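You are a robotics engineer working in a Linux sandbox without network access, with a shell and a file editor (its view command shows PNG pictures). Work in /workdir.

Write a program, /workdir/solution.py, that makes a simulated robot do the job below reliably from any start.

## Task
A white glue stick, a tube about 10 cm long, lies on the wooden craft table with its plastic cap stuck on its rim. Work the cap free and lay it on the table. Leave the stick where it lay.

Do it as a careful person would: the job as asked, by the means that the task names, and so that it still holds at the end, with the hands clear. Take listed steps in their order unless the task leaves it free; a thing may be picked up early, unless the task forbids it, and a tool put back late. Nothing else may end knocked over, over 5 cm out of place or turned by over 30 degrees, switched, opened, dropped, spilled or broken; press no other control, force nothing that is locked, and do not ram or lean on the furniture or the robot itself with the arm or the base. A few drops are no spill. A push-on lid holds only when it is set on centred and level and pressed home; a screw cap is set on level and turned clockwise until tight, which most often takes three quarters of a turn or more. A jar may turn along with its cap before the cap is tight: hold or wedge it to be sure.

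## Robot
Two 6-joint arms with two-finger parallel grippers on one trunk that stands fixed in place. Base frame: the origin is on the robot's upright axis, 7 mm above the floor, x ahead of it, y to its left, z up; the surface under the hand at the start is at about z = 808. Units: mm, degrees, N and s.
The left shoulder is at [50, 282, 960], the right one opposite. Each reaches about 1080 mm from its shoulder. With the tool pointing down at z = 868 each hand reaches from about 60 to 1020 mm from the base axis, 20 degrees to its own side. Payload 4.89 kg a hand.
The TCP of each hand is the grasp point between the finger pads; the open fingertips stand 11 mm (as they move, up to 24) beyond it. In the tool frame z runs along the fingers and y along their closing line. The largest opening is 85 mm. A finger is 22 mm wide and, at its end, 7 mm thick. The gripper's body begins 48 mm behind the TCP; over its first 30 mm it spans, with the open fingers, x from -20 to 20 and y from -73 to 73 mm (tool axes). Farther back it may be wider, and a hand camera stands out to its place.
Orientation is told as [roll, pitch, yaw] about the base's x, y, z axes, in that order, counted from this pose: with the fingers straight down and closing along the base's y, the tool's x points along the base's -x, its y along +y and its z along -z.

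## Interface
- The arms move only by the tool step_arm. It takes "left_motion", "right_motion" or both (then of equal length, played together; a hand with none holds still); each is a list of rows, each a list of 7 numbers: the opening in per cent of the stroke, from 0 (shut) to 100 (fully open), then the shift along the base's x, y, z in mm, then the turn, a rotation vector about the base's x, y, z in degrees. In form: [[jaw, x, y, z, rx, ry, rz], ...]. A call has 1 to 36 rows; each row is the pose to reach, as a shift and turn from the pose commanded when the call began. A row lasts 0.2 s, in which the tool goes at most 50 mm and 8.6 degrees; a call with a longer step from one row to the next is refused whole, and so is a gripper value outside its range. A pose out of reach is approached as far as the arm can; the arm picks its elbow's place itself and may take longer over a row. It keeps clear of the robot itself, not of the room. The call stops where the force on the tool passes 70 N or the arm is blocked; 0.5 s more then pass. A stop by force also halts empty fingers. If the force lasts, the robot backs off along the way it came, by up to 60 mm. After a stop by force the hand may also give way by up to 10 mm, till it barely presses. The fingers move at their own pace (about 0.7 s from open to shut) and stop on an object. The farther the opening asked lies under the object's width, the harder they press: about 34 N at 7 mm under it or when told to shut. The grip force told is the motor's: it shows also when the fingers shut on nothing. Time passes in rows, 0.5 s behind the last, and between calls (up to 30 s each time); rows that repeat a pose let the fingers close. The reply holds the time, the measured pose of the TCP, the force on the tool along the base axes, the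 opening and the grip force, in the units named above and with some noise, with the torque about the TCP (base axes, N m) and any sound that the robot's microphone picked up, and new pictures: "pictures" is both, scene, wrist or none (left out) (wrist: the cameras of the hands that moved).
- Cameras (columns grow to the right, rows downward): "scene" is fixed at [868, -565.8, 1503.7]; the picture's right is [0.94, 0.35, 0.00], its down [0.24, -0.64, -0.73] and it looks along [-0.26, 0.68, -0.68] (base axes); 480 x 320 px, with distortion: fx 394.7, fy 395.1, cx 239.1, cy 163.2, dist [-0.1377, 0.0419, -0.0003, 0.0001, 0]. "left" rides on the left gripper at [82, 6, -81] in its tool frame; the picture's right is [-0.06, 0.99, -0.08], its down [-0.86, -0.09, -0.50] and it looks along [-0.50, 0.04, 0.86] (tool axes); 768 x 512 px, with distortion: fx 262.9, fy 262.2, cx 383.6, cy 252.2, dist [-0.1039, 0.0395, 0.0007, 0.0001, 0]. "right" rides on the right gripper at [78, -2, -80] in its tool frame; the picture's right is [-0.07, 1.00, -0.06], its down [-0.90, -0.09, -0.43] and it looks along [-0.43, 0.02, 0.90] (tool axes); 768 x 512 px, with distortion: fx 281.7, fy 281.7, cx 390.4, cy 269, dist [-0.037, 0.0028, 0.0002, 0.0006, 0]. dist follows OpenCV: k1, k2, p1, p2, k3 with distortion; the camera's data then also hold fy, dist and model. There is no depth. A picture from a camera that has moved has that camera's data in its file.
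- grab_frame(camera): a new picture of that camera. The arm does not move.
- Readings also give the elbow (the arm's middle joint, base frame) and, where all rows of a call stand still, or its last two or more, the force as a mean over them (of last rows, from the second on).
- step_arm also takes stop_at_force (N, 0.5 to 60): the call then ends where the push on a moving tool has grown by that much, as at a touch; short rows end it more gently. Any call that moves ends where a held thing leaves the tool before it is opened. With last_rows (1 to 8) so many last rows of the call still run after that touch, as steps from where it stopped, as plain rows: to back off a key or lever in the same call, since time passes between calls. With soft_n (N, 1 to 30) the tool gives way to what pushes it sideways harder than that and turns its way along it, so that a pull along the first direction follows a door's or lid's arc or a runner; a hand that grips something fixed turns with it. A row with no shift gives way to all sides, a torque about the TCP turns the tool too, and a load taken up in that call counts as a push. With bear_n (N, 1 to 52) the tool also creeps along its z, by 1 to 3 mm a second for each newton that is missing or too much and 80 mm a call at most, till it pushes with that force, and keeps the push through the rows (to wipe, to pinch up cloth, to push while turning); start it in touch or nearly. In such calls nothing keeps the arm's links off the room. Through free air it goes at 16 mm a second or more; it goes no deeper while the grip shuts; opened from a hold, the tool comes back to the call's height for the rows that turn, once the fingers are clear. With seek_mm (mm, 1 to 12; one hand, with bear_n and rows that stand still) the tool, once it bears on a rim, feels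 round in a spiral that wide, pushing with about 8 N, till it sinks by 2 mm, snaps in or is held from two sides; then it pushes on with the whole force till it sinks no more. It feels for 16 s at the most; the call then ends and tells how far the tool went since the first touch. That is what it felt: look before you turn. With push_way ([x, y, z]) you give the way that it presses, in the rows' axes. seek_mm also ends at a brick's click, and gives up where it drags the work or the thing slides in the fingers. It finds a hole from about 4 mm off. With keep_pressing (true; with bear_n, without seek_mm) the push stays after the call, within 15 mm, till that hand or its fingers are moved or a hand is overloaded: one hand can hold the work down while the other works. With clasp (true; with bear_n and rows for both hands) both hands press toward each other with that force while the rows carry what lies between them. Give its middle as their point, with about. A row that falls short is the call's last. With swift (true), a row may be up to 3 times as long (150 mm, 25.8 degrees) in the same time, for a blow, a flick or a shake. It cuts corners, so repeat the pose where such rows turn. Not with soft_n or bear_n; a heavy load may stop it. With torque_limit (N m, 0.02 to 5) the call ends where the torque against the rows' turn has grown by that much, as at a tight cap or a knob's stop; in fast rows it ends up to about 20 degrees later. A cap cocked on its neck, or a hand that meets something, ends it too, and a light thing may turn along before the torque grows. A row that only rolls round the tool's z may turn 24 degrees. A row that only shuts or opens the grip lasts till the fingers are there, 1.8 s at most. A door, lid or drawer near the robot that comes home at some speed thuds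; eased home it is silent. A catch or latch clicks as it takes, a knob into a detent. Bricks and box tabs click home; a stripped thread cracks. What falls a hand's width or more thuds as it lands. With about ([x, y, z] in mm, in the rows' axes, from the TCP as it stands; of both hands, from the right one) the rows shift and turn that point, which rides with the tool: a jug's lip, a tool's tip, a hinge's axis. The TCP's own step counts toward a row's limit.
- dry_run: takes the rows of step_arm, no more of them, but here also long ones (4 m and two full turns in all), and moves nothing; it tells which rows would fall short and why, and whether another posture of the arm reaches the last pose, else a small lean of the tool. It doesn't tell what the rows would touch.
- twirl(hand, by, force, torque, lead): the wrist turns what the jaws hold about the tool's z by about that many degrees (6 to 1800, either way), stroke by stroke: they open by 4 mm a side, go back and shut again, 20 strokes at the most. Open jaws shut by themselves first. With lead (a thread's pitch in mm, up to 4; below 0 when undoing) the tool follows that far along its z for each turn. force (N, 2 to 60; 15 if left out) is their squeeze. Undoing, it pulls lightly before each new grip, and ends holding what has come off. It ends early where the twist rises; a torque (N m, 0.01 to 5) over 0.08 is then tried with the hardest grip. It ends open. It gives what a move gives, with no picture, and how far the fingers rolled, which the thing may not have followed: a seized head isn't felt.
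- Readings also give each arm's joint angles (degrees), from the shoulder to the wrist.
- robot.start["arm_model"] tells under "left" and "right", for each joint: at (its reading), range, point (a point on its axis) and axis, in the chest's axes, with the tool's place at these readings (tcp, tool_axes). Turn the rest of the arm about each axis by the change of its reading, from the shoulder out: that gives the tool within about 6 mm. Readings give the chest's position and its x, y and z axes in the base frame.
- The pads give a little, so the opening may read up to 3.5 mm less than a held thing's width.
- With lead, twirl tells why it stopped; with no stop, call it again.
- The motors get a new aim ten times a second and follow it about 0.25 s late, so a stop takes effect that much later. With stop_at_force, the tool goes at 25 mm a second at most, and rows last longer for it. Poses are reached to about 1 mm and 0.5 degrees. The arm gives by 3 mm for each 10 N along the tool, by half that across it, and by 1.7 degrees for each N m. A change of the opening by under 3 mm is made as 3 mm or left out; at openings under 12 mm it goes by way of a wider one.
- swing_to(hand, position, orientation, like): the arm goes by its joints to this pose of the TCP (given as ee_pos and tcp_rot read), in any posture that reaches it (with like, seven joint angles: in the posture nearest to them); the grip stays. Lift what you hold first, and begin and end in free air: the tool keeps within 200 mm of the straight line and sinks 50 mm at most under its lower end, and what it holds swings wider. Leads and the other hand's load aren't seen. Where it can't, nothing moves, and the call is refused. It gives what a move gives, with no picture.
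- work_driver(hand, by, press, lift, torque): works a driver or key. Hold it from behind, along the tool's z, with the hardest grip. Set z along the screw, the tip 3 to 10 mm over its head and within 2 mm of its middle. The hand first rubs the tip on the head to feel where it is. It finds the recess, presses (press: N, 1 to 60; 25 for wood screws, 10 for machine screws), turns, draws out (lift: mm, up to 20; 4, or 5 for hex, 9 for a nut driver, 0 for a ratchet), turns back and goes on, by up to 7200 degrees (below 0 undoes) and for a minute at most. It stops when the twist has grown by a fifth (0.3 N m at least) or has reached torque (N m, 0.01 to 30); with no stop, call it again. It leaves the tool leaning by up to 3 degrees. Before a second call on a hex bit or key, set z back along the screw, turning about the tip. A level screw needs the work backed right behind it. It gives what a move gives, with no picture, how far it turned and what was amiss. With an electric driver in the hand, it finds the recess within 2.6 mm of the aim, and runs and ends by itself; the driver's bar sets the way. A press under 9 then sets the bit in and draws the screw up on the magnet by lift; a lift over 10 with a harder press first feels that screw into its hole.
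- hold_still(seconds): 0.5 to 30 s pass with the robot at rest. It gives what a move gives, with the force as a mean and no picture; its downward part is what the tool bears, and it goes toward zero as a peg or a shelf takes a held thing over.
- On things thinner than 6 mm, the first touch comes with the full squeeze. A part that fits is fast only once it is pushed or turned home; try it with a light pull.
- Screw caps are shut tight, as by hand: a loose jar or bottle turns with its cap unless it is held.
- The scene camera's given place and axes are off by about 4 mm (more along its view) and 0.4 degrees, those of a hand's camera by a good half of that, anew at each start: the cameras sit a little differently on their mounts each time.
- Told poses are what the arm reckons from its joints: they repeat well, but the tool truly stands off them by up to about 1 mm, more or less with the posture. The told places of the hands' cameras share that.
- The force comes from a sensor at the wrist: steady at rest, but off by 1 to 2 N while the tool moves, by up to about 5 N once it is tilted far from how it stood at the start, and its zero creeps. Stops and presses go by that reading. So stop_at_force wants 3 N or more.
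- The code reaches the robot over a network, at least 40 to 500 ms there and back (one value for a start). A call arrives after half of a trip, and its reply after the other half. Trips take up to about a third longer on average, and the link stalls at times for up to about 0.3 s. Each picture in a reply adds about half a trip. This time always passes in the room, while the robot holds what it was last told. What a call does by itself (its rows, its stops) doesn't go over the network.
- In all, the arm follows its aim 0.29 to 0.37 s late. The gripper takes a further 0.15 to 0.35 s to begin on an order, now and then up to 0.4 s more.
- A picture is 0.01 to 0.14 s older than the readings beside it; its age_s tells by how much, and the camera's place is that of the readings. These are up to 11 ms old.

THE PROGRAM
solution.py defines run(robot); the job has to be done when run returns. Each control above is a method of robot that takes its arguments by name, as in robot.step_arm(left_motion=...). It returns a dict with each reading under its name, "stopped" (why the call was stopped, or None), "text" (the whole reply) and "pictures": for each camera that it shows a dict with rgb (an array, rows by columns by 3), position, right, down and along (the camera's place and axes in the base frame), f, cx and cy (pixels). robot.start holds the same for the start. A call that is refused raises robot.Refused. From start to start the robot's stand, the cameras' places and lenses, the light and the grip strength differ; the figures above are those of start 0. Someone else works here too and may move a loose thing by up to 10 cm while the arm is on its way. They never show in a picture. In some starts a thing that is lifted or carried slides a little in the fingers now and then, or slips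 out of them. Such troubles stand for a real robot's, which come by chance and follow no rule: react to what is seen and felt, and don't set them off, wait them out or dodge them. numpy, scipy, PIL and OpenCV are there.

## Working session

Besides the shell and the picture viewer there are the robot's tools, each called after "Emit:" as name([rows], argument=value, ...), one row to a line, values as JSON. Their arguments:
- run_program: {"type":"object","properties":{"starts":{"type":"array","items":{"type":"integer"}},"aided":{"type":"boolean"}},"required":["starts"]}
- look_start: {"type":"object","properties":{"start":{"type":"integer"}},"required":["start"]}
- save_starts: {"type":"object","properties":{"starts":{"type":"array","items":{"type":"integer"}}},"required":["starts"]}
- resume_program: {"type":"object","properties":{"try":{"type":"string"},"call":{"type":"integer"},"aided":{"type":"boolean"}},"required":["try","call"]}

Start 0 reads:
time: 0.0
left_ee_pos: [591.8, 245.2, 1009.5]
left_tcp_rot: [0.0, -0.1, 0.0]
left_force: [0.0, 0.0, 0.0]
left_torque: [0.0, 0.0, 0.0]
left_width: 85.2
left_grip_force: 0.1
left_joint angles: [4.4, 9.8, 0.0, 99.1, 109.1, 90.0, 4.4]
left_elbow: [132.1, 408.0, 1379.0]
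right_ee_pos: [647.8, -306.4, 1086.0]
right_tcp_rot: [0.0, -0.1, -0.1]
right_force: [0.0, 0.0, 0.0]
right_torque: [0.0, 0.0, 0.0]
right_width: 85.2
right_grip_force: 0.0
right_joint angles: [-2.0, 12.7, 0.0, 84.1, 96.9, 90.0, -2.0]
right_elbow: [154.0, -416.2, 1375.1]
chest position: [0.1, 0.1, 959.9]
chest axes: [[1.0, 0.0001, 0.0], [-0.0001, 1.0, 0.0], [0.0, 0.0, 1.0]]
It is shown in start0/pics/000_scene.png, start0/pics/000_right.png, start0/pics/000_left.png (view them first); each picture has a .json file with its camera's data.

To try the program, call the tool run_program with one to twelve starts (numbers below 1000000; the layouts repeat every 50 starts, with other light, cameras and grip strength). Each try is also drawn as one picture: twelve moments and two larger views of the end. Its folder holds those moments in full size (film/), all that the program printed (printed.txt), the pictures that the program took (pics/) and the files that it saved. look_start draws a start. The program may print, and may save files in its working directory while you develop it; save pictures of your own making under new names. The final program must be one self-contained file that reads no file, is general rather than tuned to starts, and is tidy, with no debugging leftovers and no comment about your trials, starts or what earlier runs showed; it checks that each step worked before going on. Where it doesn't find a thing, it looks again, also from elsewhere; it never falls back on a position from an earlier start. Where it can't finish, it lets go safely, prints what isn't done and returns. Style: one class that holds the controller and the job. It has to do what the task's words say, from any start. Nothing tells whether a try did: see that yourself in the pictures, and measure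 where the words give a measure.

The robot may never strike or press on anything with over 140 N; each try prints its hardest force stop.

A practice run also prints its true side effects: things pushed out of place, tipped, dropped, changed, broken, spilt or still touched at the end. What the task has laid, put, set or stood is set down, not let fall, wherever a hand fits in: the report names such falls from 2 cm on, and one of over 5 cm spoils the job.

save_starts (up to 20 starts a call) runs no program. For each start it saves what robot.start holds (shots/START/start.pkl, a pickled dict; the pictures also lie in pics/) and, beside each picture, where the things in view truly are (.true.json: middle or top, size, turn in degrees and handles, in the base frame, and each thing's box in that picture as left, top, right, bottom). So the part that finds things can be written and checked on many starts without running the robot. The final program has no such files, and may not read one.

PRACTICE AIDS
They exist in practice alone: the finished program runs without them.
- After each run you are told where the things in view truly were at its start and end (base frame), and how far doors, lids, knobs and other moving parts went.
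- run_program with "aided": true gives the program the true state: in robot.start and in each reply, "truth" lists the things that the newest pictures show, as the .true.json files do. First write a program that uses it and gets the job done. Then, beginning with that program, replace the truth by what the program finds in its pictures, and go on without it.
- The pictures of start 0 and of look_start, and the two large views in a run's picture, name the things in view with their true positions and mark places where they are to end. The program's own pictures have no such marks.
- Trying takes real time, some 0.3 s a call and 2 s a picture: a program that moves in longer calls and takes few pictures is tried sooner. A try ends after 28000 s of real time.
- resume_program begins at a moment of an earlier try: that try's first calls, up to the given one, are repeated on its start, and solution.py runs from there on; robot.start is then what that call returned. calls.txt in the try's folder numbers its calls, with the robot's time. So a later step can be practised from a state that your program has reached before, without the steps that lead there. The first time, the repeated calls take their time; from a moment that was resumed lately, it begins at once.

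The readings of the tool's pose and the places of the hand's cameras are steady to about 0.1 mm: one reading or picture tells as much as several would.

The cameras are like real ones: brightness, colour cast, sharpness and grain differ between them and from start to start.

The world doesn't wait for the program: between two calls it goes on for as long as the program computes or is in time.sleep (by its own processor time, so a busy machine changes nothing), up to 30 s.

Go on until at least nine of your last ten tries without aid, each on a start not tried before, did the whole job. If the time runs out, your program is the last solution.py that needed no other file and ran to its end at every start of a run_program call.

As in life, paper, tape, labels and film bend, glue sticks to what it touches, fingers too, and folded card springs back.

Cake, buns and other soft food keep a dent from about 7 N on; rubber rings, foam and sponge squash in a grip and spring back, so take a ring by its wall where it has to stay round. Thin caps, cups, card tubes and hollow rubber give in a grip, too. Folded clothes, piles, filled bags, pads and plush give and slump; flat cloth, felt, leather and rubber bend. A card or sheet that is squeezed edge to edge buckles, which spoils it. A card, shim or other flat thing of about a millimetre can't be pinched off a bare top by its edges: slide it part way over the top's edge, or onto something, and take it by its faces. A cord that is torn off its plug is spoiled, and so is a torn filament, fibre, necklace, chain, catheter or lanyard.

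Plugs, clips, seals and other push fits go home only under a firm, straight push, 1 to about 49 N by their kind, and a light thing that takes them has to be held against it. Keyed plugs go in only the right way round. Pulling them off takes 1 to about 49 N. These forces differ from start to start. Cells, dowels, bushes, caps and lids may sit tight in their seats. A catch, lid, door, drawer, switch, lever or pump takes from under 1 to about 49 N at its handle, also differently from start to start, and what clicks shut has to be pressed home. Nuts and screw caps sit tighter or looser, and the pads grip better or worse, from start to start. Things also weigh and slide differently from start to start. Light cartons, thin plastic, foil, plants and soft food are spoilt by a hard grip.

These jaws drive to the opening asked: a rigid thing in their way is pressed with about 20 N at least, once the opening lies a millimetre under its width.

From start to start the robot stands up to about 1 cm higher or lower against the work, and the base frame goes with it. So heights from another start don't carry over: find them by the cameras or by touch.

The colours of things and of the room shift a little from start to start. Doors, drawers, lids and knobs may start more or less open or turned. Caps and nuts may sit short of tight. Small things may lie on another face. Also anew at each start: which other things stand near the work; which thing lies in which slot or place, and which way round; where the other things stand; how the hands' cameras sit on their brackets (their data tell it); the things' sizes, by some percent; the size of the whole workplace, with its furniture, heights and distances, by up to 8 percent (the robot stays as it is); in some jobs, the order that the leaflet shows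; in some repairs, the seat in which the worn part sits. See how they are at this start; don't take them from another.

View /workdir/start0/pics/000_scene.png

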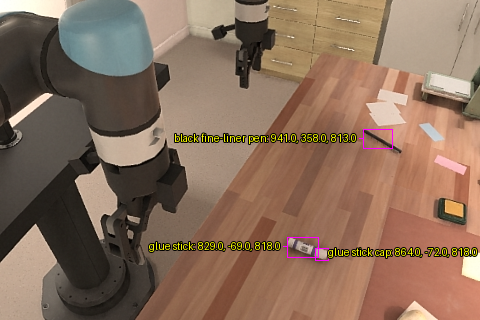

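View /workdir/start0/pics/000_right.png

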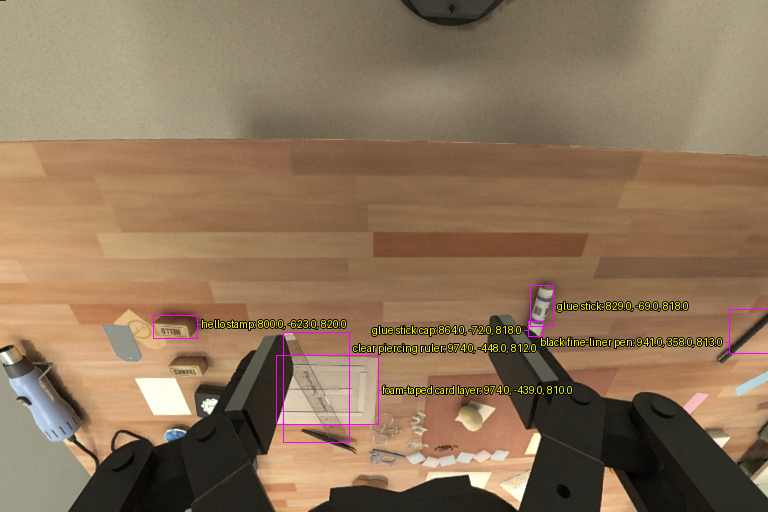

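View /workdir/start0/pics/000_left.png

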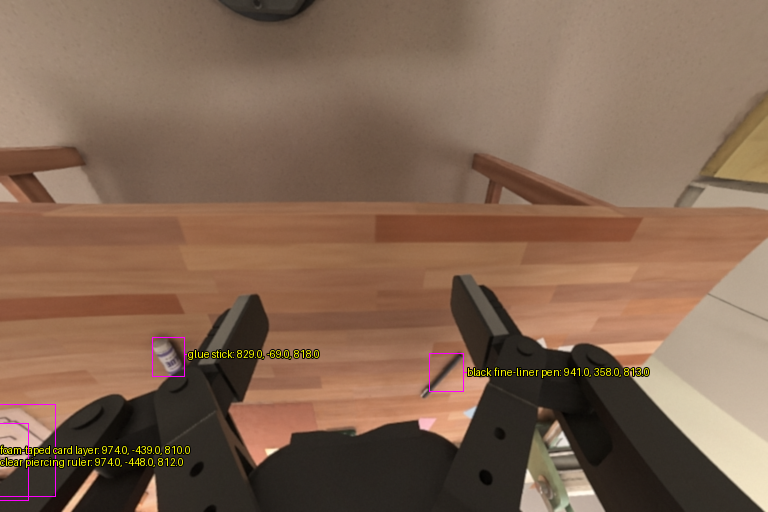

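```bash
cd /workdir; ls -laR . | head -50; for f in start0/pics/*.json; do echo $f; cat $f; echo; done; nproc; python -V
```

```text
.:
total 16
drwxr-xr-x  4 agent agent 4096 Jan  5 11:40 .
drwxr-xr-x 22 root  root  4096 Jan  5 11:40 ..
drwxr-xr-x  2 agent agent 4096 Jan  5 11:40 pics
drwxr-xr-x  3 agent agent 4096 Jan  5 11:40 start0

./pics:
total 8
drwxr-xr-x 2 agent agent 4096 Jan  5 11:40 .
drwxr-xr-x 4 agent agent 4096 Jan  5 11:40 ..

./start0:
total 12
drwxr-xr-x 3 agent agent 4096 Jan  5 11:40 .
drwxr-xr-x 4 agent agent 4096 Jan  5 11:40 ..
drwxr-xr-x 2 agent agent 4096 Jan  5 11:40 pics

./start0/pics:
total 1104
drwxr-xr-x 2 agent agent   4096 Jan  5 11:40 .
drwxr-xr-x 3 agent agent   4096 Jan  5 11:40 ..
-rw-r--r-- 1 agent agent    271 Jan  1  1970 000_left.json
-rw-r--r-- 1 agent agent 396127 Jan  1  1970 000_left.png
-rw-r--r-- 1 agent agent    273 Jan  1  1970 000_right.json
-rw-r--r-- 1 agent agent 495262 Jan  1  1970 000_right.png
-rw-r--r-- 1 agent agent    275 Jan  1  1970 000_scene.json
-rw-r--r-- 1 agent agent 213690 Jan  1  1970 000_scene.png
start0/pics/000_left.json
{"position": [509.8, 251.1, 1090.6], "right": [0.0548, 0.9949, 0.0851], "down": [0.8613, -0.0902, 0.5], "along": [0.5051, 0.0458, -0.8618], "f": 262.9, "cx": 383.6, "cy": 252.2, "fy": 262.2, "dist": [-0.1039, 0.0395, 0.0007, 0.0001, 0], "model": "radial", "age_s": 0.027}
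start0/pics/000_right.json
{"position": [569.9, -308.3, 1166.4], "right": [0.0689, 0.996, 0.0572], "down": [0.8984, -0.0869, 0.4304], "along": [0.4337, 0.0218, -0.9008], "f": 281.7, "cx": 390.4, "cy": 269.0, "fy": 281.7, "dist": [-0.037, 0.0028, 0.0002, 0.0006, 0], "model": "radial", "age_s": 0.028}
start0/pics/000_scene.json
{"position": [868.0, -565.8, 1503.7], "right": [0.9366, 0.3504, 0.0], "down": [0.2395, -0.6402, -0.7299], "along": [-0.2558, 0.6836, -0.6835], "f": 394.7, "cx": 239.1, "cy": 163.2, "fy": 395.1, "dist": [-0.1377, 0.0419, -0.0003, 0.0001, 0], "model": "radial", "age_s": 0.038}
2
Python 3.13.15
```

Emit:
save_starts(starts=[0,1,2,3,4,5,6,7,8,9,10,11,12,13,14,15,16,17,18,19])

```text
shots/0: start.pkl, pics/000_scene.true.json, pics/000_right.true.json, pics/000_left.true.json
shots/1: start.pkl, pics/000_scene.true.json, pics/000_right.true.json, pics/000_left.true.json
shots/2: start.pkl, pics/000_scene.true.json, pics/000_right.true.json, pics/000_left.true.json
shots/3: start.pkl, pics/000_scene.true.json, pics/000_right.true.json, pics/000_left.true.json
shots/4: start.pkl, pics/000_scene.true.json, pics/000_right.true.json, pics/000_left.true.json
shots/5: start.pkl, pics/000_scene.true.json, pics/000_right.true.json, pics/000_left.true.json
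shots/6: start.pkl, pics/000_scene.true.json, pics/000_right.true.json, pics/000_left.true.json
shots/7: start.pkl, pics/000_scene.true.json, pics/000_right.true.json, pics/000_left.true.json
shots/8: start.pkl, pics/000_scene.true.json, pics/000_right.true.json, pics/000_left.true.json
shots/9: start.pkl, pics/000_scene.true.json, pics/000_right.true.json, pics/000_left.true.json
shots/10: start.pkl, pics/000_scene.true.json, pics/000_right.true.json, pics/000_left.true.json
shots/11: start.pkl, pics/000_scene.true.json, pics/000_right.true.json, pics/000_left.true.json
shots/12: start.pkl, pics/000_scene.true.json, pics/000_right.true.json, pics/000_left.true.json
shots/13: start.pkl, pics/000_scene.true.json, pics/000_right.true.json, pics/000_left.true.json
shots/14: start.pkl, pics/000_scene.true.json, pics/000_right.true.json, pics/000_left.true.json
shots/15: start.pkl, pics/000_scene.true.json, pics/000_right.true.json, pics/000_left.true.json
shots/16: start.pkl, pics/000_scene.true.json, pics/000_right.true.json, pics/000_left.true.json
shots/17: start.pkl, pics/000_scene.true.json, pics/000_right.true.json, pics/000_left.true.json
shots/18: start.pkl, pics/000_scene.true.json, pics/000_right.true.json, pics/000_left.true.json
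shots/19: start.pkl, pics/000_scene.true.json, pics/000_right.true.json, pics/000_left.true.json
```

```bash
cd /workdir; ls -R shots/0; cat shots/0/pics/000_scene.true.json; echo; cat shots/0/pics/000_right.true.json; python -c "
import pickle
d=pickle.load(open('shots/0/start.pkl','rb'))
for k,v in d.items():
    if k=='pictures':
        for c,p in v.items(): print(c,{a:(b if a!='rgb' else b.shape) for a,b in p.items()})
    else: print(k,repr(v))
"
```

```text
shots/0:
pics
start.pkl

shots/0/pics:
000_left.json
000_left.png
000_left.true.json
000_right.json
000_right.png
000_right.true.json
000_scene.json
000_scene.png
000_scene.true.json
{"time_s": 0.0, "things": [{"name": "glue stick", "centre": [829.0, -69.0, 818.0], "size": [20.0, 20.0, 79.0], "yaw": -95.0, "tilt": 90, "foot_top_z": [806.0, 830.0], "box": [287, 237, 318, 257]}, {"name": "black fine-liner pen", "centre": [941.0, 358.0, 813.0], "size": [9.0, 9.0, 120.0], "yaw": -119.0, "tilt": 90, "foot_top_z": [808.0, 818.0], "box": [363, 129, 392, 148]}, {"name": "glue stick cap", "centre": [864.0, -72.0, 818.0], "size": [19.0, 19.0, 22.0], "yaw": -95.0, "tilt": 90, "foot_top_z": [806.0, 830.0], "box": [315, 248, 328, 260]}, {"name": "hello stamp", "centre": [800.0, -623.0, 820.0], "size": [50.0, 24.0, 23.0], "yaw": -101.0, "tilt": 0, "foot_top_z": [808.0, 831.0]}, {"name": "foam-taped card layer", "centre": [974.0, -439.0, 810.0], "size": [199.0, 172.0, 2.0], "yaw": -98.0, "tilt": 0, "foot_top_z": [808.0, 811.0]}, {"name": "clear piercing ruler", "centre": [974.0, -448.0, 812.0], "size": [280.0, 35.0, 2.0], "yaw": -169.0, "tilt": 0, "foot_top_z": [811.0, 813.0]}]}
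{"time_s": 0.0, "things": [{"name": "glue stick", "centre": [829.0, -69.0, 818.0], "size": [20.0, 20.0, 79.0], "yaw": -95.0, "tilt": 90, "foot_top_z": [806.0, 830.0], "box": [530, 285, 553, 326]}, {"name": "black fine-liner pen", "centre": [941.0, 358.0, 813.0], "size": [9.0, 9.0, 120.0], "yaw": -119.0, "tilt": 90, "foot_top_z": [808.0, 818.0], "box": [729, 309, 779, 353]}, {"name": "glue stick cap", "centre": [864.0, -72.0, 818.0], "size": [19.0, 19.0, 22.0], "yaw": -95.0, "tilt": 90, "foot_top_z": [806.0, 830.0], "box": [528, 321, 543, 336]}, {"name": "hello stamp", "centre": [800.0, -623.0, 820.0], "size": [50.0, 24.0, 23.0], "yaw": -101.0, "tilt": 0, "foot_top_z": [808.0, 831.0], "box": [153, 315, 197, 338]}, {"name": "foam-taped card layer", "centre": [974.0, -439.0, 810.0], "size": [199.0, 172.0, 2.0], "yaw": -98.0, "tilt": 0, "foot_top_z": [808.0, 811.0], "box": [276, 355, 378, 424]}, {"name": "clear piercing ruler", "centre": [974.0, -448.0, 812.0], "size": [280.0, 35.0, 2.0], "yaw": -169.0, "tilt": 0, "foot_top_z": [811.0, 813.0], "box": [283, 332, 349, 442]}]}stopped None
text 'time: 0.0\nleft_ee_pos: [591.8, 245.2, 1009.5]\nleft_tcp_rot: [0.0, -0.1, 0.0]\nleft_force: [0.0, 0.0, 0.0]\nleft_torque: [0.0, 0.0, 0.0]\nleft_width: 85.2\nleft_grip_force: 0.1\nleft_joint angles: [4.4, 9.8, 0.0, 99.1, 109.1, 90.0, 4.4]\nleft_elbow: [132.1, 408.0, 1379.0]\nright_ee_pos: [647.8, -306.4, 1086.0]\nright_tcp_rot: [0.0, -0.1, -0.1]\nright_force: [0.0, 0.0, 0.0]\nright_torque: [0.0, 0.0, 0.0]\nright_width: 85.2\nright_grip_force: 0.0\nright_joint angles: [-2.0, 12.7, 0.0, 84.1, 96.9, 90.0, -2.0]\nright_elbow: [154.0, -416.2, 1375.1]\nchest position: [0.1, 0.1, 959.9]\nchest axes: [[1.0, 0.0001, 0.0], [-0.0001, 1.0, 0.0], [0.0, 0.0, 1.0]]'
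time 0.0
left_ee_pos [591.8, 245.2, 1009.5]
left_tcp_rot [0.0, -0.1, 0.0]
left_force [0.0, 0.0, 0.0]
left_torque [0.0, 0.0, 0.0]
left_width 85.2
left_grip_force 0.1
left_joint angles [4.4, 9.8, 0.0, 99.1, 109.1, 90.0, 4.4]
left_elbow [132.1, 408.0, 1379.0]
right_ee_pos [647.8, -306.4, 1086.0]
right_tcp_rot [0.0, -0.1, -0.1]
right_force [0.0, 0.0, 0.0]
right_torque [0.0, 0.0, 0.0]
right_width 85.2
right_grip_force 0.0
right_joint angles [-2.0, 12.7, 0.0, 84.1, 96.9, 90.0, -2.0]
right_elbow [154.0, -416.2, 1375.1]
chest position [0.1, 0.1, 959.9]
chest axes [[1.0, 0.0001, 0.0], [-0.0001, 1.0, 0.0], [0.0, 0.0, 1.0]]
scene {'position': array([ 868. , -565.8, 1503.7]), 'right': array([0.9366, 0.3504, 0.    ]), 'down': array([ 0.2395, -0.6402, -0.7299]), 'along': array([-0.2558,  0.6836, -0.6835]), 'f': 394.7, 'cx': 239.1, 'cy': 163.2, 'fy': 395.1, 'dist': array([-1.377e-01,  4.190e-02, -3.000e-04,  1.000e-04,  0.000e+00]), 'model': 'radial', 'age_s': 0.038, 'rgb': (320, 480, 3)}
right {'position': array([ 569.9, -308.3, 1166.4]), 'right': array([0.0689, 0.996 , 0.0572]), 'down': array([ 0.8984, -0.0869,  0.4304]), 'along': array([ 0.4337,  0.0218, -0.9008]), 'f': 281.7, 'cx': 390.4, 'cy': 269.0, 'fy': 281.7, 'dist': array([-0.037 ,  0.0028,  0.0002,  0.0006,  0.    ]), 'model': 'radial', 'age_s': 0.028, 'rgb': (512, 768, 3)}
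left {'position': array([ 509.8,  251.1, 1090.6]), 'right': array([0.0548, 0.9949, 0.0851]), 'down': array([ 0.8613, -0.0902,  0.5   ]), 'along': array([ 0.5051,  0.0458, -0.8618]), 'f': 262.9, 'cx': 383.6, 'cy': 252.2, 'fy': 262.2, 'dist': array([-1.039e-01,  3.950e-02,  7.000e-04,  1.000e-04,  0.000e+00]), 'model': 'radial', 'age_s': 0.027, 'rgb': (512, 768, 3)}
arm_model {'left': {'at': [4.37, 9.83, 0.0, 99.14, 109.07, 90.01, 4.37], 'range': [[-170.0, 170.0], [-95.0, 112.0], [0.0, 0.0], [2.0, 164.0], [-66.0, 273.0], [-170.0, 170.0], [-175.0, 175.0]], 'point': [[60.0, 420.0, 0.0], [49.5, 282.4, 0.0], [49.5, 282.4, 0.0], [131.8, 407.5, 418.8], [501.5, 379.3, 291.3], [491.8, 252.6, 291.3], [591.7, 245.0, 191.5]], 'axis': [[0.0, 0.0, -1.0], [0.0761, 0.9971, 0.0], [0.0, 0.0, 0.0], [0.0761, 0.9971, 0.0], [-0.0761, -0.9971, 0.0], [0.9971, -0.0761, 0.0017], [-0.0017, 0.0, 1.0]], 'slides': [False, False, False, False, False, False, False], 'tcp': [591.9, 245.0, 49.4], 'tool_axes': [[-1.0, -0.0001, -0.0017], [-0.0001, 1.0, 0.0], [0.0017, 0.0, -1.0]]}, 'right': {'at': [-2.02, 12.74, 0.0, 84.09, 96.88, 89.96, -1.95], 'range': [[-170.0, 170.0], [-95.0, 112.0], [0.0, 0.0], [2.0, 164.0], [-66.0, 273.0], [-170.0, 170.0], [-175.0, 175.0]], 'point': [[60.0, -420.0, 0.0], [64.9, -282.1, 0.0], [64.9, -282.1, 0.0], [153.9, -416.3, 414.5], [542.9, -430.0, 368.0], [547.4, -303.1, 368.0], [647.4, -306.6, 268.1]], 'axis': [[0.0, 0.0, 1.0], [0.0352, 0.9994, 0.0], [0.0, 0.0, 0.0], [0.0352, 0.9994, 0.0], [-0.0352, -0.9994, 0.0], [-0.9994, 0.0352, -0.001], [0.001, 0.0006, -1.0]], 'slides': [False, False, False, False, False, False, False], 'tcp': [647.5, -306.5, 126.0], 'tool_axes': [[-1.0, 0.0011, -0.001], [0.0011, 1.0, 0.0006], [0.001, 0.0006, -1.0]]}}
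```

```bash
cd /workdir; python -c "
import pickle,json,glob
for s in range(20):
    d=pickle.load(open(f'shots/{s}/start.pkl','rb'))
    T={}
    for c in ['scene','left','right']:
        j=json.load(open(f'shots/{s}/pics/000_{c}.true.json'))
        for t in (j if isinstance(j,list) else j['things']):
            T.setdefault(t['name'],[t,[]])[1].append(c)
    print(s,d['left_ee_pos'],d['right_ee_pos'],d['pictures']['scene']['position'])
    for n,(t,c) in T.items():
        if 'glue' in n: print('    ',{k:v for k,v in t.items() if k!='box'},c)
    print('    ',[n for n in T if 'glue' not in n])
"
```

```text
0 [591.8, 245.2, 1009.5] [647.8, -306.4, 1086.0] [ 868.  -565.8 1503.7]
     {'name': 'glue stick', 'centre': [829.0, -69.0, 818.0], 'size': [20.0, 20.0, 79.0], 'yaw': -95.0, 'tilt': 90, 'foot_top_z': [806.0, 830.0]} ['scene', 'left', 'right']
     {'name': 'glue stick cap', 'centre': [864.0, -72.0, 818.0], 'size': [19.0, 19.0, 22.0], 'yaw': -95.0, 'tilt': 90, 'foot_top_z': [806.0, 830.0]} ['scene', 'left', 'right']
     ['black fine-liner pen', 'hello stamp', 'foam-taped card layer', 'clear piercing ruler']
1 [529.1, 184.8, 1134.3] [656.0, -335.4, 1051.2] [ 942.   544.4 1443.9]
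     {'name': 'glue stick', 'centre': [882.0, -116.0, 837.0], 'size': [20.0, 20.0, 80.0], 'yaw': -94.0, 'tilt': 90, 'foot_top_z': [824.0, 849.0]} ['scene', 'left', 'right']
     {'name': 'glue stick cap', 'centre': [917.0, -119.0, 837.0], 'size': [20.0, 20.0, 22.0], 'yaw': -94.0, 'tilt': 90, 'foot_top_z': [824.0, 849.0]} ['scene', 'left', 'right']
     []
2 [461.1, 110.4, 1203.3] [506.4, -238.4, 1225.3] [1083.1 -468.1 1536.6]
     {'name': 'glue stick', 'centre': [805.0, -77.0, 924.0], 'size': [22.0, 22.0, 87.0], 'yaw': -97.0, 'tilt': 90, 'foot_top_z': [910.0, 937.0]} ['scene', 'left', 'right']
     []
3 [538.1, 156.7, 1174.0] [524.5, -197.6, 1183.0] [ 822.7 -459.3 1627. ]
     {'name': 'glue stick', 'centre': [797.0, -47.0, 921.0], 'size': [22.0, 22.0, 87.0], 'yaw': -97.0, 'tilt': 90, 'foot_top_z': [907.0, 934.0]} ['scene', 'left', 'right']
     {'name': 'glue stick cap', 'centre': [835.0, -52.0, 921.0], 'size': [22.0, 22.0, 25.0], 'yaw': -97.0, 'tilt': 90, 'foot_top_z': [907.0, 934.0]} ['scene', 'left', 'right']
     []
4 [637.9, 207.4, 1073.9] [587.7, -284.7, 1058.4] [1248.2  -82.1 1544.7]
     {'name': 'glue stick', 'centre': [845.0, -128.0, 850.0], 'size': [20.0, 20.0, 81.0], 'yaw': -96.0, 'tilt': 90, 'foot_top_z': [838.0, 863.0]} ['scene', 'left', 'right']
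     {'name': 'glue stick cap', 'centre': [880.0, -131.0, 850.0], 'size': [20.0, 20.0, 23.0], 'yaw': -96.0, 'tilt': 90, 'foot_top_z': [838.0, 863.0]} ['scene', 'left', 'right']
     []
5 [519.4, 210.8, 1211.7] [445.5, -162.9, 1216.7] [ 902.5  549.8 1616.1]
     {'name': 'glue stick', 'centre': [850.0, 59.0, 931.0], 'size': [23.0, 23.0, 90.0], 'yaw': -85.0, 'tilt': 90, 'foot_top_z': [918.0, 945.0]} ['scene', 'left', 'right']
     []
6 [586.8, 267.8, 1064.0] [569.0, -206.8, 1022.0] [1177.1  317.7 1540.9]
     {'name': 'glue stick', 'centre': [908.0, 54.0, 817.0], 'size': [20.0, 20.0, 79.0], 'yaw': -83.0, 'tilt': 90, 'foot_top_z': [805.0, 830.0]} ['scene', 'left', 'right']
     []
7 [523.8, 199.8, 1104.0] [508.6, -236.1, 1165.9] [1056.5  418.1 1553.9]
     {'name': 'glue stick', 'centre': [844.0, 0.0, 865.0], 'size': [21.0, 21.0, 83.0], 'yaw': -87.0, 'tilt': 90, 'foot_top_z': [852.0, 877.0]} ['scene', 'left', 'right']
     []
8 [459.6, 320.7, 1230.0] [541.2, -149.6, 1167.9] [1127.7  -29.8 1715.3]
     {'name': 'glue stick', 'centre': [817.0, 139.0, 934.0], 'size': [22.0, 22.0, 89.0], 'yaw': -85.0, 'tilt': 90, 'foot_top_z': [920.0, 947.0]} ['scene', 'left', 'right']
     []
9 [586.0, 265.9, 1054.4] [604.2, -280.6, 1074.5] [1349.5  205.6 1438.3]
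     {'name': 'glue stick', 'centre': [867.0, 14.0, 846.0], 'size': [20.0, 20.0, 80.0], 'yaw': -88.0, 'tilt': 90, 'foot_top_z': [833.0, 858.0]} ['scene', 'left', 'right']
     ['black fine-liner pen', 'hello stamp', 'fine-liner cap']
10 [519.3, 211.5, 1155.4] [447.6, -156.5, 1201.4] [ 943.7  522.5 1532.6]
     {'name': 'glue stick', 'centre': [792.0, -23.0, 912.0], 'size': [22.0, 22.0, 87.0], 'yaw': -93.0, 'tilt': 90, 'foot_top_z': [899.0, 926.0]} ['scene', 'left', 'right']
     []
11 [533.7, 169.2, 1051.3] [509.1, -234.3, 1122.3] [ 994.5 -405.6 1610.4]
     {'name': 'glue stick', 'centre': [895.0, -115.0, 832.0], 'size': [20.0, 20.0, 79.0], 'yaw': -95.0, 'tilt': 90, 'foot_top_z': [820.0, 844.0]} ['scene', 'left', 'right']
     []
12 [448.7, 152.5, 1197.8] [510.2, -231.0, 1166.5] [ 783.4 -590.2 1570.2]
     {'name': 'glue stick', 'centre': [759.0, -67.0, 951.0], 'size': [23.0, 23.0, 91.0], 'yaw': -95.0, 'tilt': 90, 'foot_top_z': [937.0, 965.0]} ['scene', 'left', 'right']
     {'name': 'glue stick cap', 'centre': [800.0, -71.0, 951.0], 'size': [23.0, 23.0, 26.0], 'yaw': -95.0, 'tilt': 90, 'foot_top_z': [937.0, 965.0]} ['scene', 'left', 'right']
     []
13 [601.5, 212.5, 1097.3] [590.1, -400.1, 1120.6] [1002.3 -728.7 1453.9]
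     {'name': 'glue stick', 'centre': [874.0, -127.0, 849.0], 'size': [21.0, 21.0, 82.0], 'yaw': -94.0, 'tilt': 90, 'foot_top_z': [836.0, 861.0]} ['scene', 'left', 'right']
     []
14 [570.9, 245.5, 1133.4] [621.6, -306.9, 1038.4] [ 882.  -467.9 1627.8]
     {'name': 'glue stick', 'centre': [820.0, -40.0, 832.0], 'size': [20.0, 20.0, 79.0], 'yaw': -90.0, 'tilt': 90, 'foot_top_z': [820.0, 844.0]} ['scene', 'left', 'right']
     {'name': 'glue stick cap', 'centre': [855.0, -40.0, 832.0], 'size': [20.0, 20.0, 22.0], 'yaw': -90.0, 'tilt': 90, 'foot_top_z': [820.0, 844.0]} ['scene', 'left', 'right']
     ['hello stamp', 'black fine-liner pen', 'foam-taped card layer', 'clear piercing ruler']
15 [588.3, 137.0, 1108.9] [572.3, -321.9, 1111.9] [1296.5 -257.3 1410.2]
     {'name': 'glue stick', 'centre': [817.0, -89.0, 822.0], 'size': [20.0, 20.0, 79.0], 'yaw': -94.0, 'tilt': 90, 'foot_top_z': [810.0, 834.0]} ['scene', 'left', 'right']
     []
16 [526.1, 193.0, 1084.0] [651.1, -272.4, 1067.4] [1025.1 -428.  1594.2]
     {'name': 'glue stick', 'centre': [876.0, 31.0, 859.0], 'size': [21.0, 21.0, 82.0], 'yaw': -90.0, 'tilt': 90, 'foot_top_z': [847.0, 872.0]} ['scene', 'left', 'right']
     ['hello stamp']
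17 [502.3, 249.1, 1091.3] [517.5, -214.8, 1113.9] [ 999.8 -397.1 1588.2]
     {'name': 'glue stick', 'centre': [892.0, 54.0, 835.0], 'size': [20.0, 20.0, 79.0], 'yaw': -86.0, 'tilt': 90, 'foot_top_z': [823.0, 847.0]} ['scene', 'left', 'right']
     []
18 [431.7, 196.4, 1239.3] [513.7, -224.7, 1178.0] [1168.1 -416.3 1553.6]
     {'name': 'glue stick', 'centre': [844.0, 37.0, 948.0], 'size': [23.0, 23.0, 91.0], 'yaw': -92.0, 'tilt': 90, 'foot_top_z': [934.0, 962.0]} ['scene', 'left', 'right']
     []
19 [519.8, 209.2, 1112.3] [609.4, -218.7, 1116.3] [ 861.5  553.9 1517.5]
     {'name': 'glue stick', 'centre': [894.0, 7.0, 868.0], 'size': [21.0, 21.0, 82.0], 'yaw': -91.0, 'tilt': 90, 'foot_top_z': [855.0, 880.0]} ['scene', 'left', 'right']
     []
```

Emit:
save_starts(starts=[20,21,22,23,24,25,26,27,28,29,30,31,32,33,34,35,36,37,38,39])

```text
shots/20: start.pkl, pics/000_scene.true.json, pics/000_right.true.json, pics/000_left.true.json
shots/21: start.pkl, pics/000_scene.true.json, pics/000_right.true.json, pics/000_left.true.json
shots/22: start.pkl, pics/000_scene.true.json, pics/000_right.true.json, pics/000_left.true.json
shots/23: start.pkl, pics/000_scene.true.json, pics/000_right.true.json, pics/000_left.true.json
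shots/24: start.pkl, pics/000_scene.true.json, pics/000_right.true.json, pics/000_left.true.json
shots/25: start.pkl, pics/000_scene.true.json, pics/000_right.true.json, pics/000_left.true.json
shots/26: start.pkl, pics/000_scene.true.json, pics/000_right.true.json, pics/000_left.true.json
shots/27: start.pkl, pics/000_scene.true.json, pics/000_right.true.json, pics/000_left.true.json
shots/28: start.pkl, pics/000_scene.true.json, pics/000_right.true.json, pics/000_left.true.json
shots/29: start.pkl, pics/000_scene.true.json, pics/000_right.true.json, pics/000_left.true.json
shots/30: start.pkl, pics/000_scene.true.json, pics/000_right.true.json, pics/000_left.true.json
shots/31: start.pkl, pics/000_scene.true.json, pics/000_right.true.json, pics/000_left.true.json
shots/32: start.pkl, pics/000_scene.true.json, pics/000_right.true.json, pics/000_left.true.json
shots/33: start.pkl, pics/000_scene.true.json, pics/000_right.true.json, pics/000_left.true.json
shots/34: start.pkl, pics/000_scene.true.json, pics/000_right.true.json, pics/000_left.true.json
shots/35: start.pkl, pics/000_scene.true.json, pics/000_right.true.json, pics/000_left.true.json
shots/36: start.pkl, pics/000_scene.true.json, pics/000_right.true.json, pics/000_left.true.json
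shots/37: start.pkl, pics/000_scene.true.json, pics/000_right.true.json, pics/000_left.true.json
shots/38: start.pkl, pics/000_scene.true.json, pics/000_right.true.json, pics/000_left.true.json
shots/39: start.pkl, pics/000_scene.true.json, pics/000_right.true.json, pics/000_left.true.json
```

```bash
cd /workdir; mkdir -p dev; cat > dev/mont.py <<'E'
import sys,cv2,numpy as np
def mont(files,out,cols,scale=1.0):
    ims=[cv2.imread(f) if isinstance(f,str) else f for f in files]
    ims=[cv2.resize(i,None,fx=scale,fy=scale,interpolation=cv2.INTER_AREA if scale<1 else cv2.INTER_CUBIC) for i in ims]
    h=max(i.shape[0] for i in ims);w=max(i.shape[1] for i in ims)
    rows=(len(ims)+cols-1)//cols
    M=np.zeros((rows*h,cols*w,3),np.uint8)
    for k,i in enumerate(ims):
        M[k//cols*h:k//cols*h+i.shape[0],k%cols*w:k%cols*w+i.shape[1]]=i
    cv2.imwrite(out,M)
if __name__=='__main__':
    mont(sys.argv[4:],sys.argv[1],int(sys.argv[2]),float(sys.argv[3]))
E
python dev/mont.py dev/m1.png 4 1 $(for s in $(seq 0 15); do echo shots/$s/pics/000_scene.png; done)
python dev/mont.py dev/m2.png 3 0.85 $(for s in $(seq 1 9); do echo shots/$s/pics/000_right.png; done)
```

```text
(no output)
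```

View /workdir/dev/m1.png

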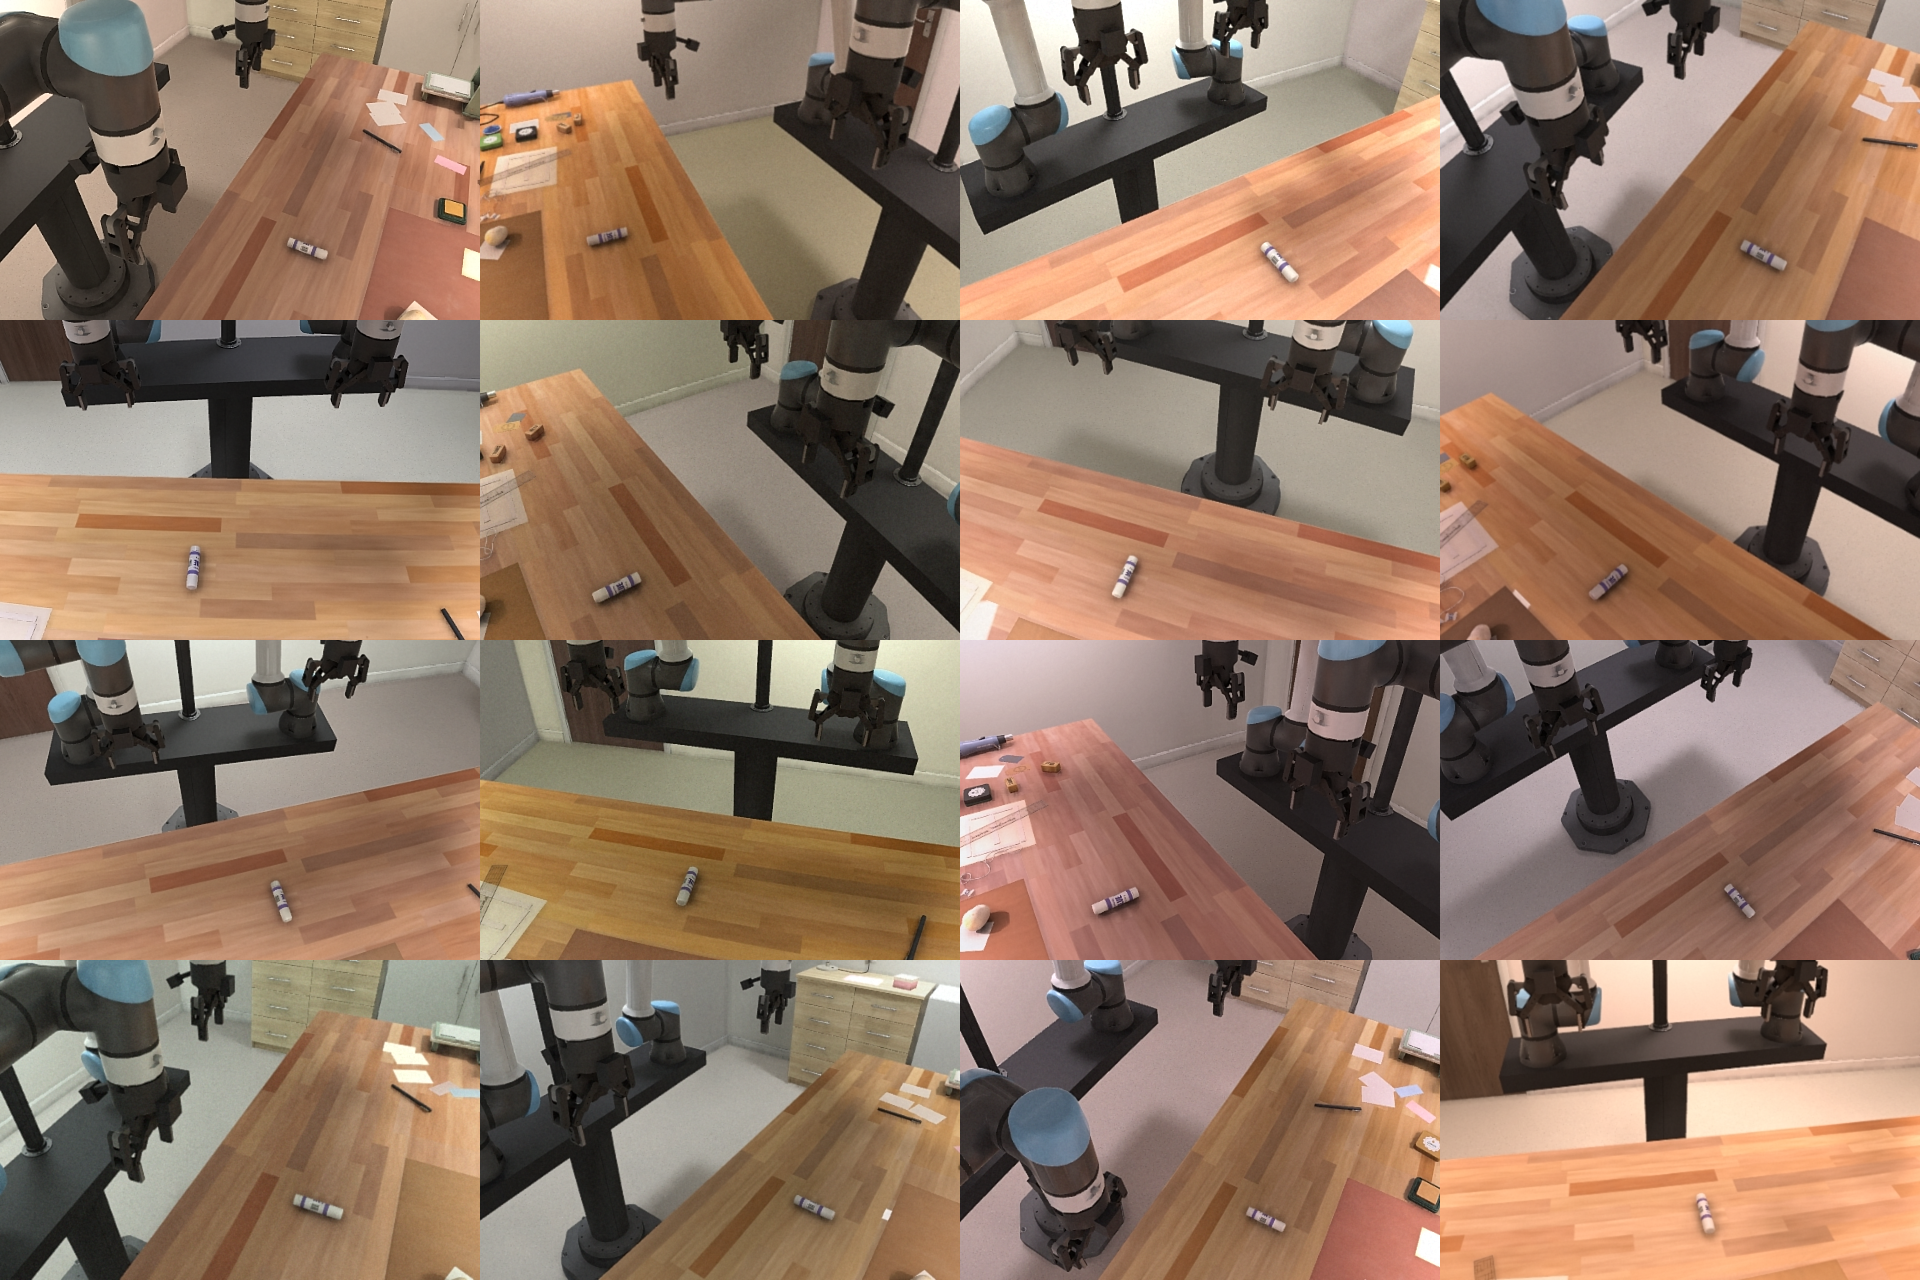

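View /workdir/dev/m2.png

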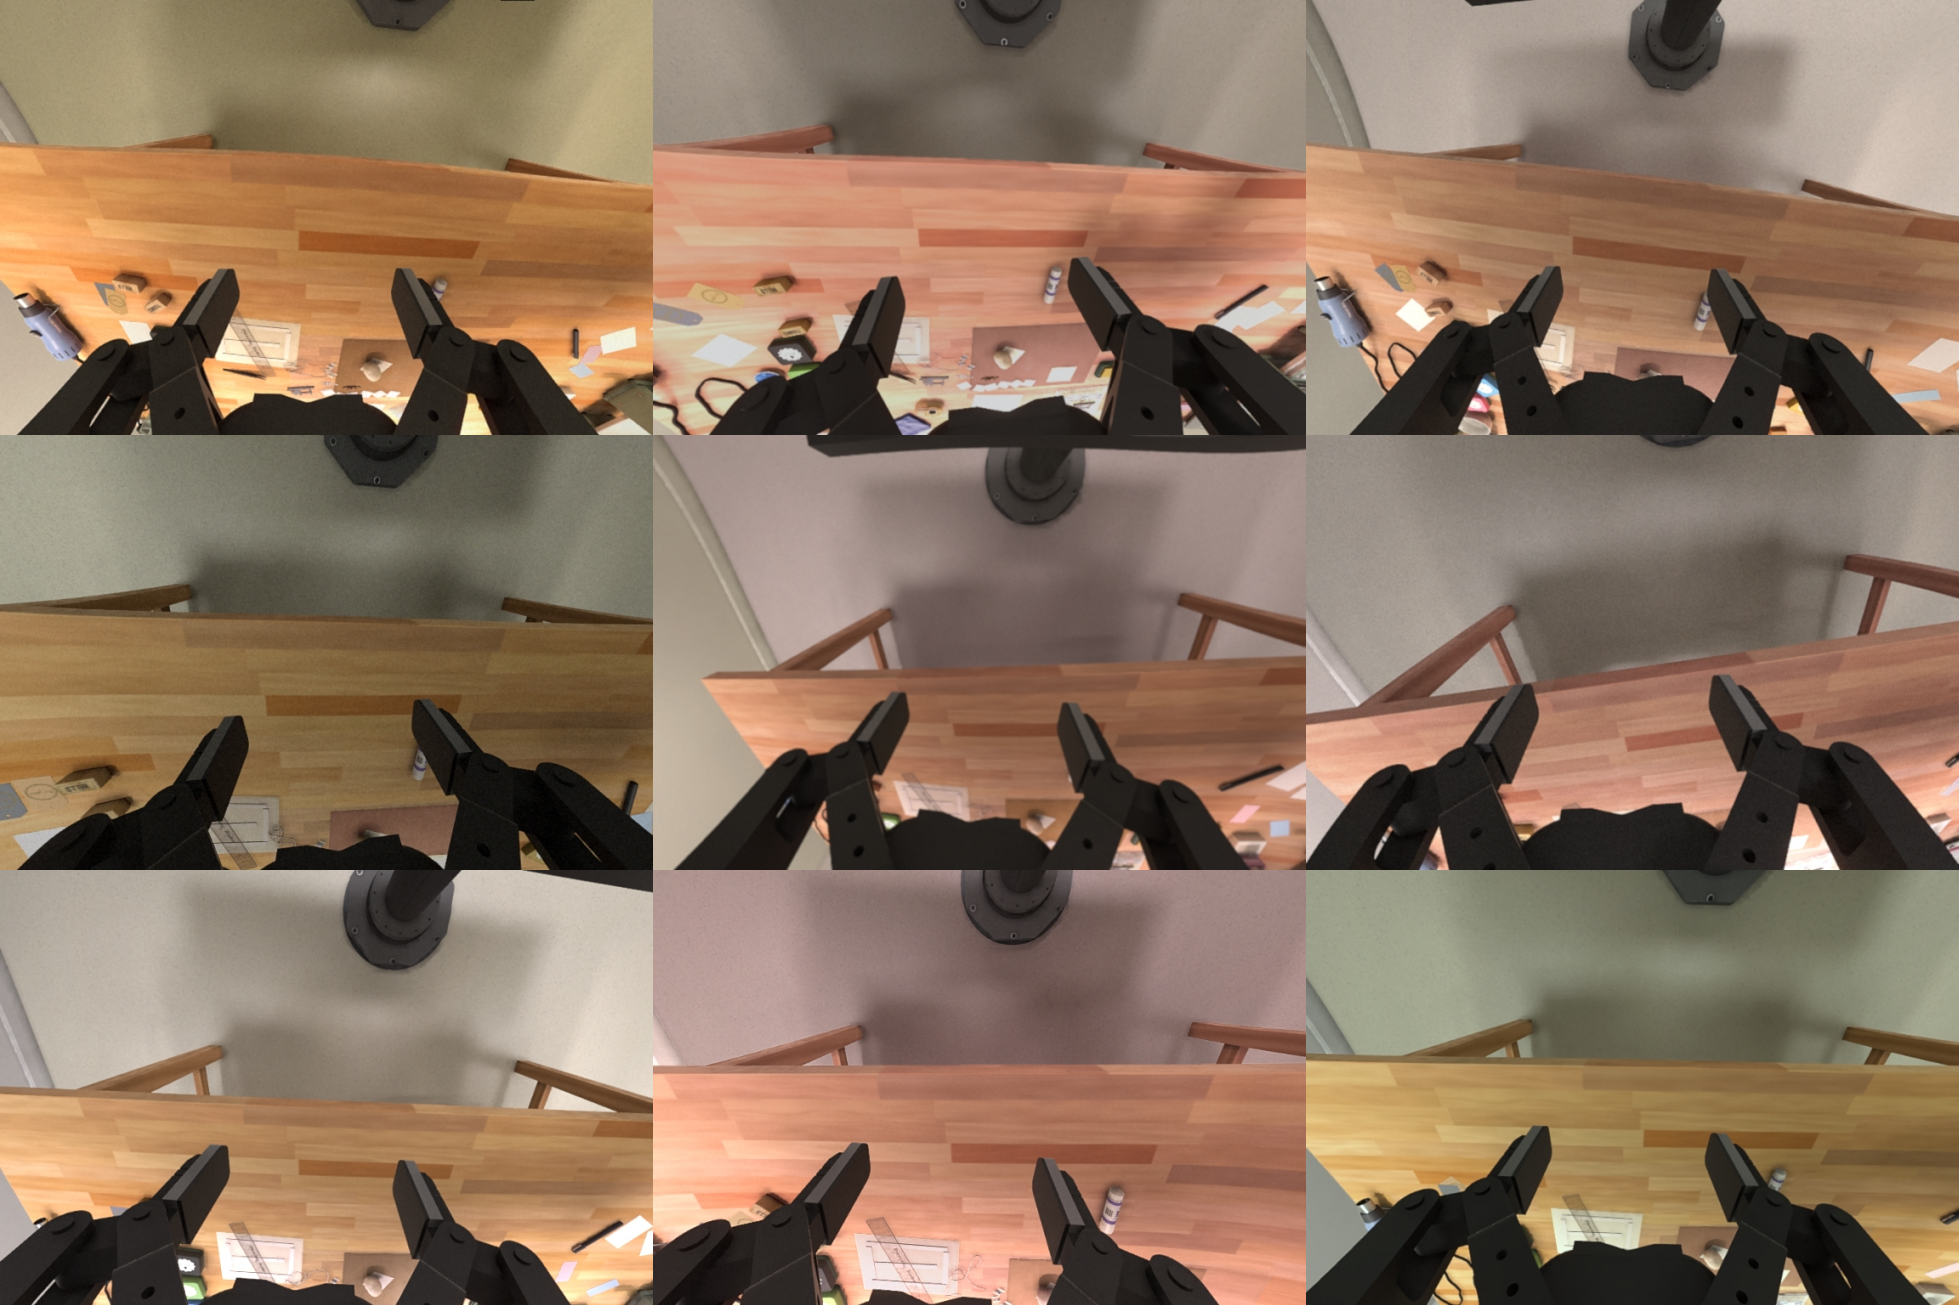

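Emit:
save_starts(starts=[40,41,42,43,44,45,46,47,48,49])

```text
shots/40: start.pkl, pics/000_scene.true.json, pics/000_right.true.json, pics/000_left.true.json
shots/41: start.pkl, pics/000_scene.true.json, pics/000_right.true.json, pics/000_left.true.json
shots/42: start.pkl, pics/000_scene.true.json, pics/000_right.true.json, pics/000_left.true.json
shots/43: start.pkl, pics/000_scene.true.json, pics/000_right.true.json, pics/000_left.true.json
shots/44: start.pkl, pics/000_scene.true.json, pics/000_right.true.json, pics/000_left.true.json
shots/45: start.pkl, pics/000_scene.true.json, pics/000_right.true.json, pics/000_left.true.json
shots/46: start.pkl, pics/000_scene.true.json, pics/000_right.true.json, pics/000_left.true.json
shots/47: start.pkl, pics/000_scene.true.json, pics/000_right.true.json, pics/000_left.true.json
shots/48: start.pkl, pics/000_scene.true.json, pics/000_right.true.json, pics/000_left.true.json
shots/49: start.pkl, pics/000_scene.true.json, pics/000_right.true.json, pics/000_left.true.json
```

```bash
cd /workdir; cat > dev/crops.py <<'E'
import pickle,json,cv2,numpy as np,sys
sys.path.insert(0,'dev')
from mont import mont
ims=[]
for s in range(50):
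    d=pickle.load(open(f'shots/{s}/start.pkl','rb'))
    j=json.load(open(f'shots/{s}/pics/000_scene.true.json'))
    t=[t for t in j['things'] if t['name']=='glue stick'][0]
    b=t['box'];cx=(b[0]+b[2])//2;cy=(b[1]+b[3])//2
    im=cv2.copyMakeBorder(d['pictures']['scene']['rgb'][:,:,::-1],40,40,40,40,cv2.BORDER_CONSTANT)
    c=cv2.resize(im[cy+8:cy+72,cx+8:cx+72],None,fx=3,fy=3,interpolation=cv2.INTER_CUBIC)
    cv2.putText(c,str(s),(3,15),0,.5,(255,255,255))
    ims.append(c)
    if s>=20: print(s,t['centre'],t['size'],t['yaw'],[ (u['centre'],u['size']) for u in j['things'] if u['name']=='glue stick cap'])
mont(ims,'dev/m1.png',10)
E
python dev/crops.py
```

```text
20 [845.0, 12.0, 862.0] [21.0, 21.0, 82.0] -91.0 []
21 [753.0, 96.0, 947.0] [23.0, 23.0, 90.0] -86.0 [([793.0, 99.0, 947.0], [22.0, 22.0, 26.0])]
22 [755.0, -21.0, 953.0] [23.0, 23.0, 91.0] -97.0 []
23 [805.0, -6.0, 937.0] [23.0, 23.0, 90.0] -93.0 []
24 [911.0, 49.0, 820.0] [20.0, 20.0, 78.0] -85.0 [([946.0, 53.0, 820.0], [19.0, 19.0, 22.0])]
25 [798.0, 26.0, 924.0] [22.0, 22.0, 89.0] -89.0 []
26 [822.0, 2.0, 840.0] [20.0, 20.0, 79.0] -90.0 []
27 [809.0, -23.0, 956.0] [23.0, 23.0, 91.0] -95.0 [([849.0, -27.0, 956.0], [22.0, 22.0, 26.0])]
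28 [872.0, 62.0, 854.0] [21.0, 21.0, 82.0] -87.0 []
29 [806.0, -68.0, 919.0] [22.0, 22.0, 87.0] -94.0 []
30 [885.0, 43.0, 834.0] [20.0, 20.0, 80.0] -85.0 []
31 [863.0, -4.0, 920.0] [22.0, 22.0, 88.0] -91.0 []
32 [824.0, 59.0, 917.0] [22.0, 22.0, 88.0] -85.0 [([863.0, 62.0, 917.0], [22.0, 22.0, 25.0])]
33 [808.0, 10.0, 938.0] [23.0, 23.0, 90.0] -93.0 [([848.0, 8.0, 938.0], [22.0, 22.0, 25.0])]
34 [795.0, -23.0, 952.0] [23.0, 23.0, 91.0] -94.0 []
35 [836.0, -44.0, 839.0] [20.0, 20.0, 80.0] -90.0 []
36 [831.0, 25.0, 854.0] [20.0, 20.0, 81.0] -89.0 [([867.0, 25.0, 854.0], [20.0, 20.0, 23.0])]
37 [838.0, -49.0, 858.0] [21.0, 21.0, 82.0] -94.0 [([875.0, -52.0, 858.0], [20.0, 20.0, 23.0])]
38 [882.0, 56.0, 848.0] [21.0, 21.0, 82.0] -88.0 [([918.0, 57.0, 848.0], [20.0, 20.0, 23.0])]
39 [810.0, -50.0, 940.0] [23.0, 23.0, 90.0] -94.0 []
40 [847.0, 52.0, 910.0] [22.0, 22.0, 88.0] -87.0 []
41 [887.0, -52.0, 863.0] [21.0, 21.0, 82.0] -92.0 []
42 [853.0, 21.0, 845.0] [20.0, 20.0, 81.0] -85.0 []
43 [843.0, -24.0, 866.0] [21.0, 21.0, 82.0] -93.0 []
44 [833.0, -92.0, 849.0] [21.0, 21.0, 82.0] -95.0 []
45 [810.0, 75.0, 941.0] [23.0, 23.0, 90.0] -84.0 []
46 [845.0, -34.0, 860.0] [21.0, 21.0, 83.0] -93.0 []
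47 [858.0, -77.0, 851.0] [20.0, 20.0, 81.0] -94.0 []
48 [812.0, -58.0, 925.0] [22.0, 22.0, 88.0] -95.0 []
49 [808.0, -54.0, 921.0] [22.0, 22.0, 88.0] -95.0 []
```

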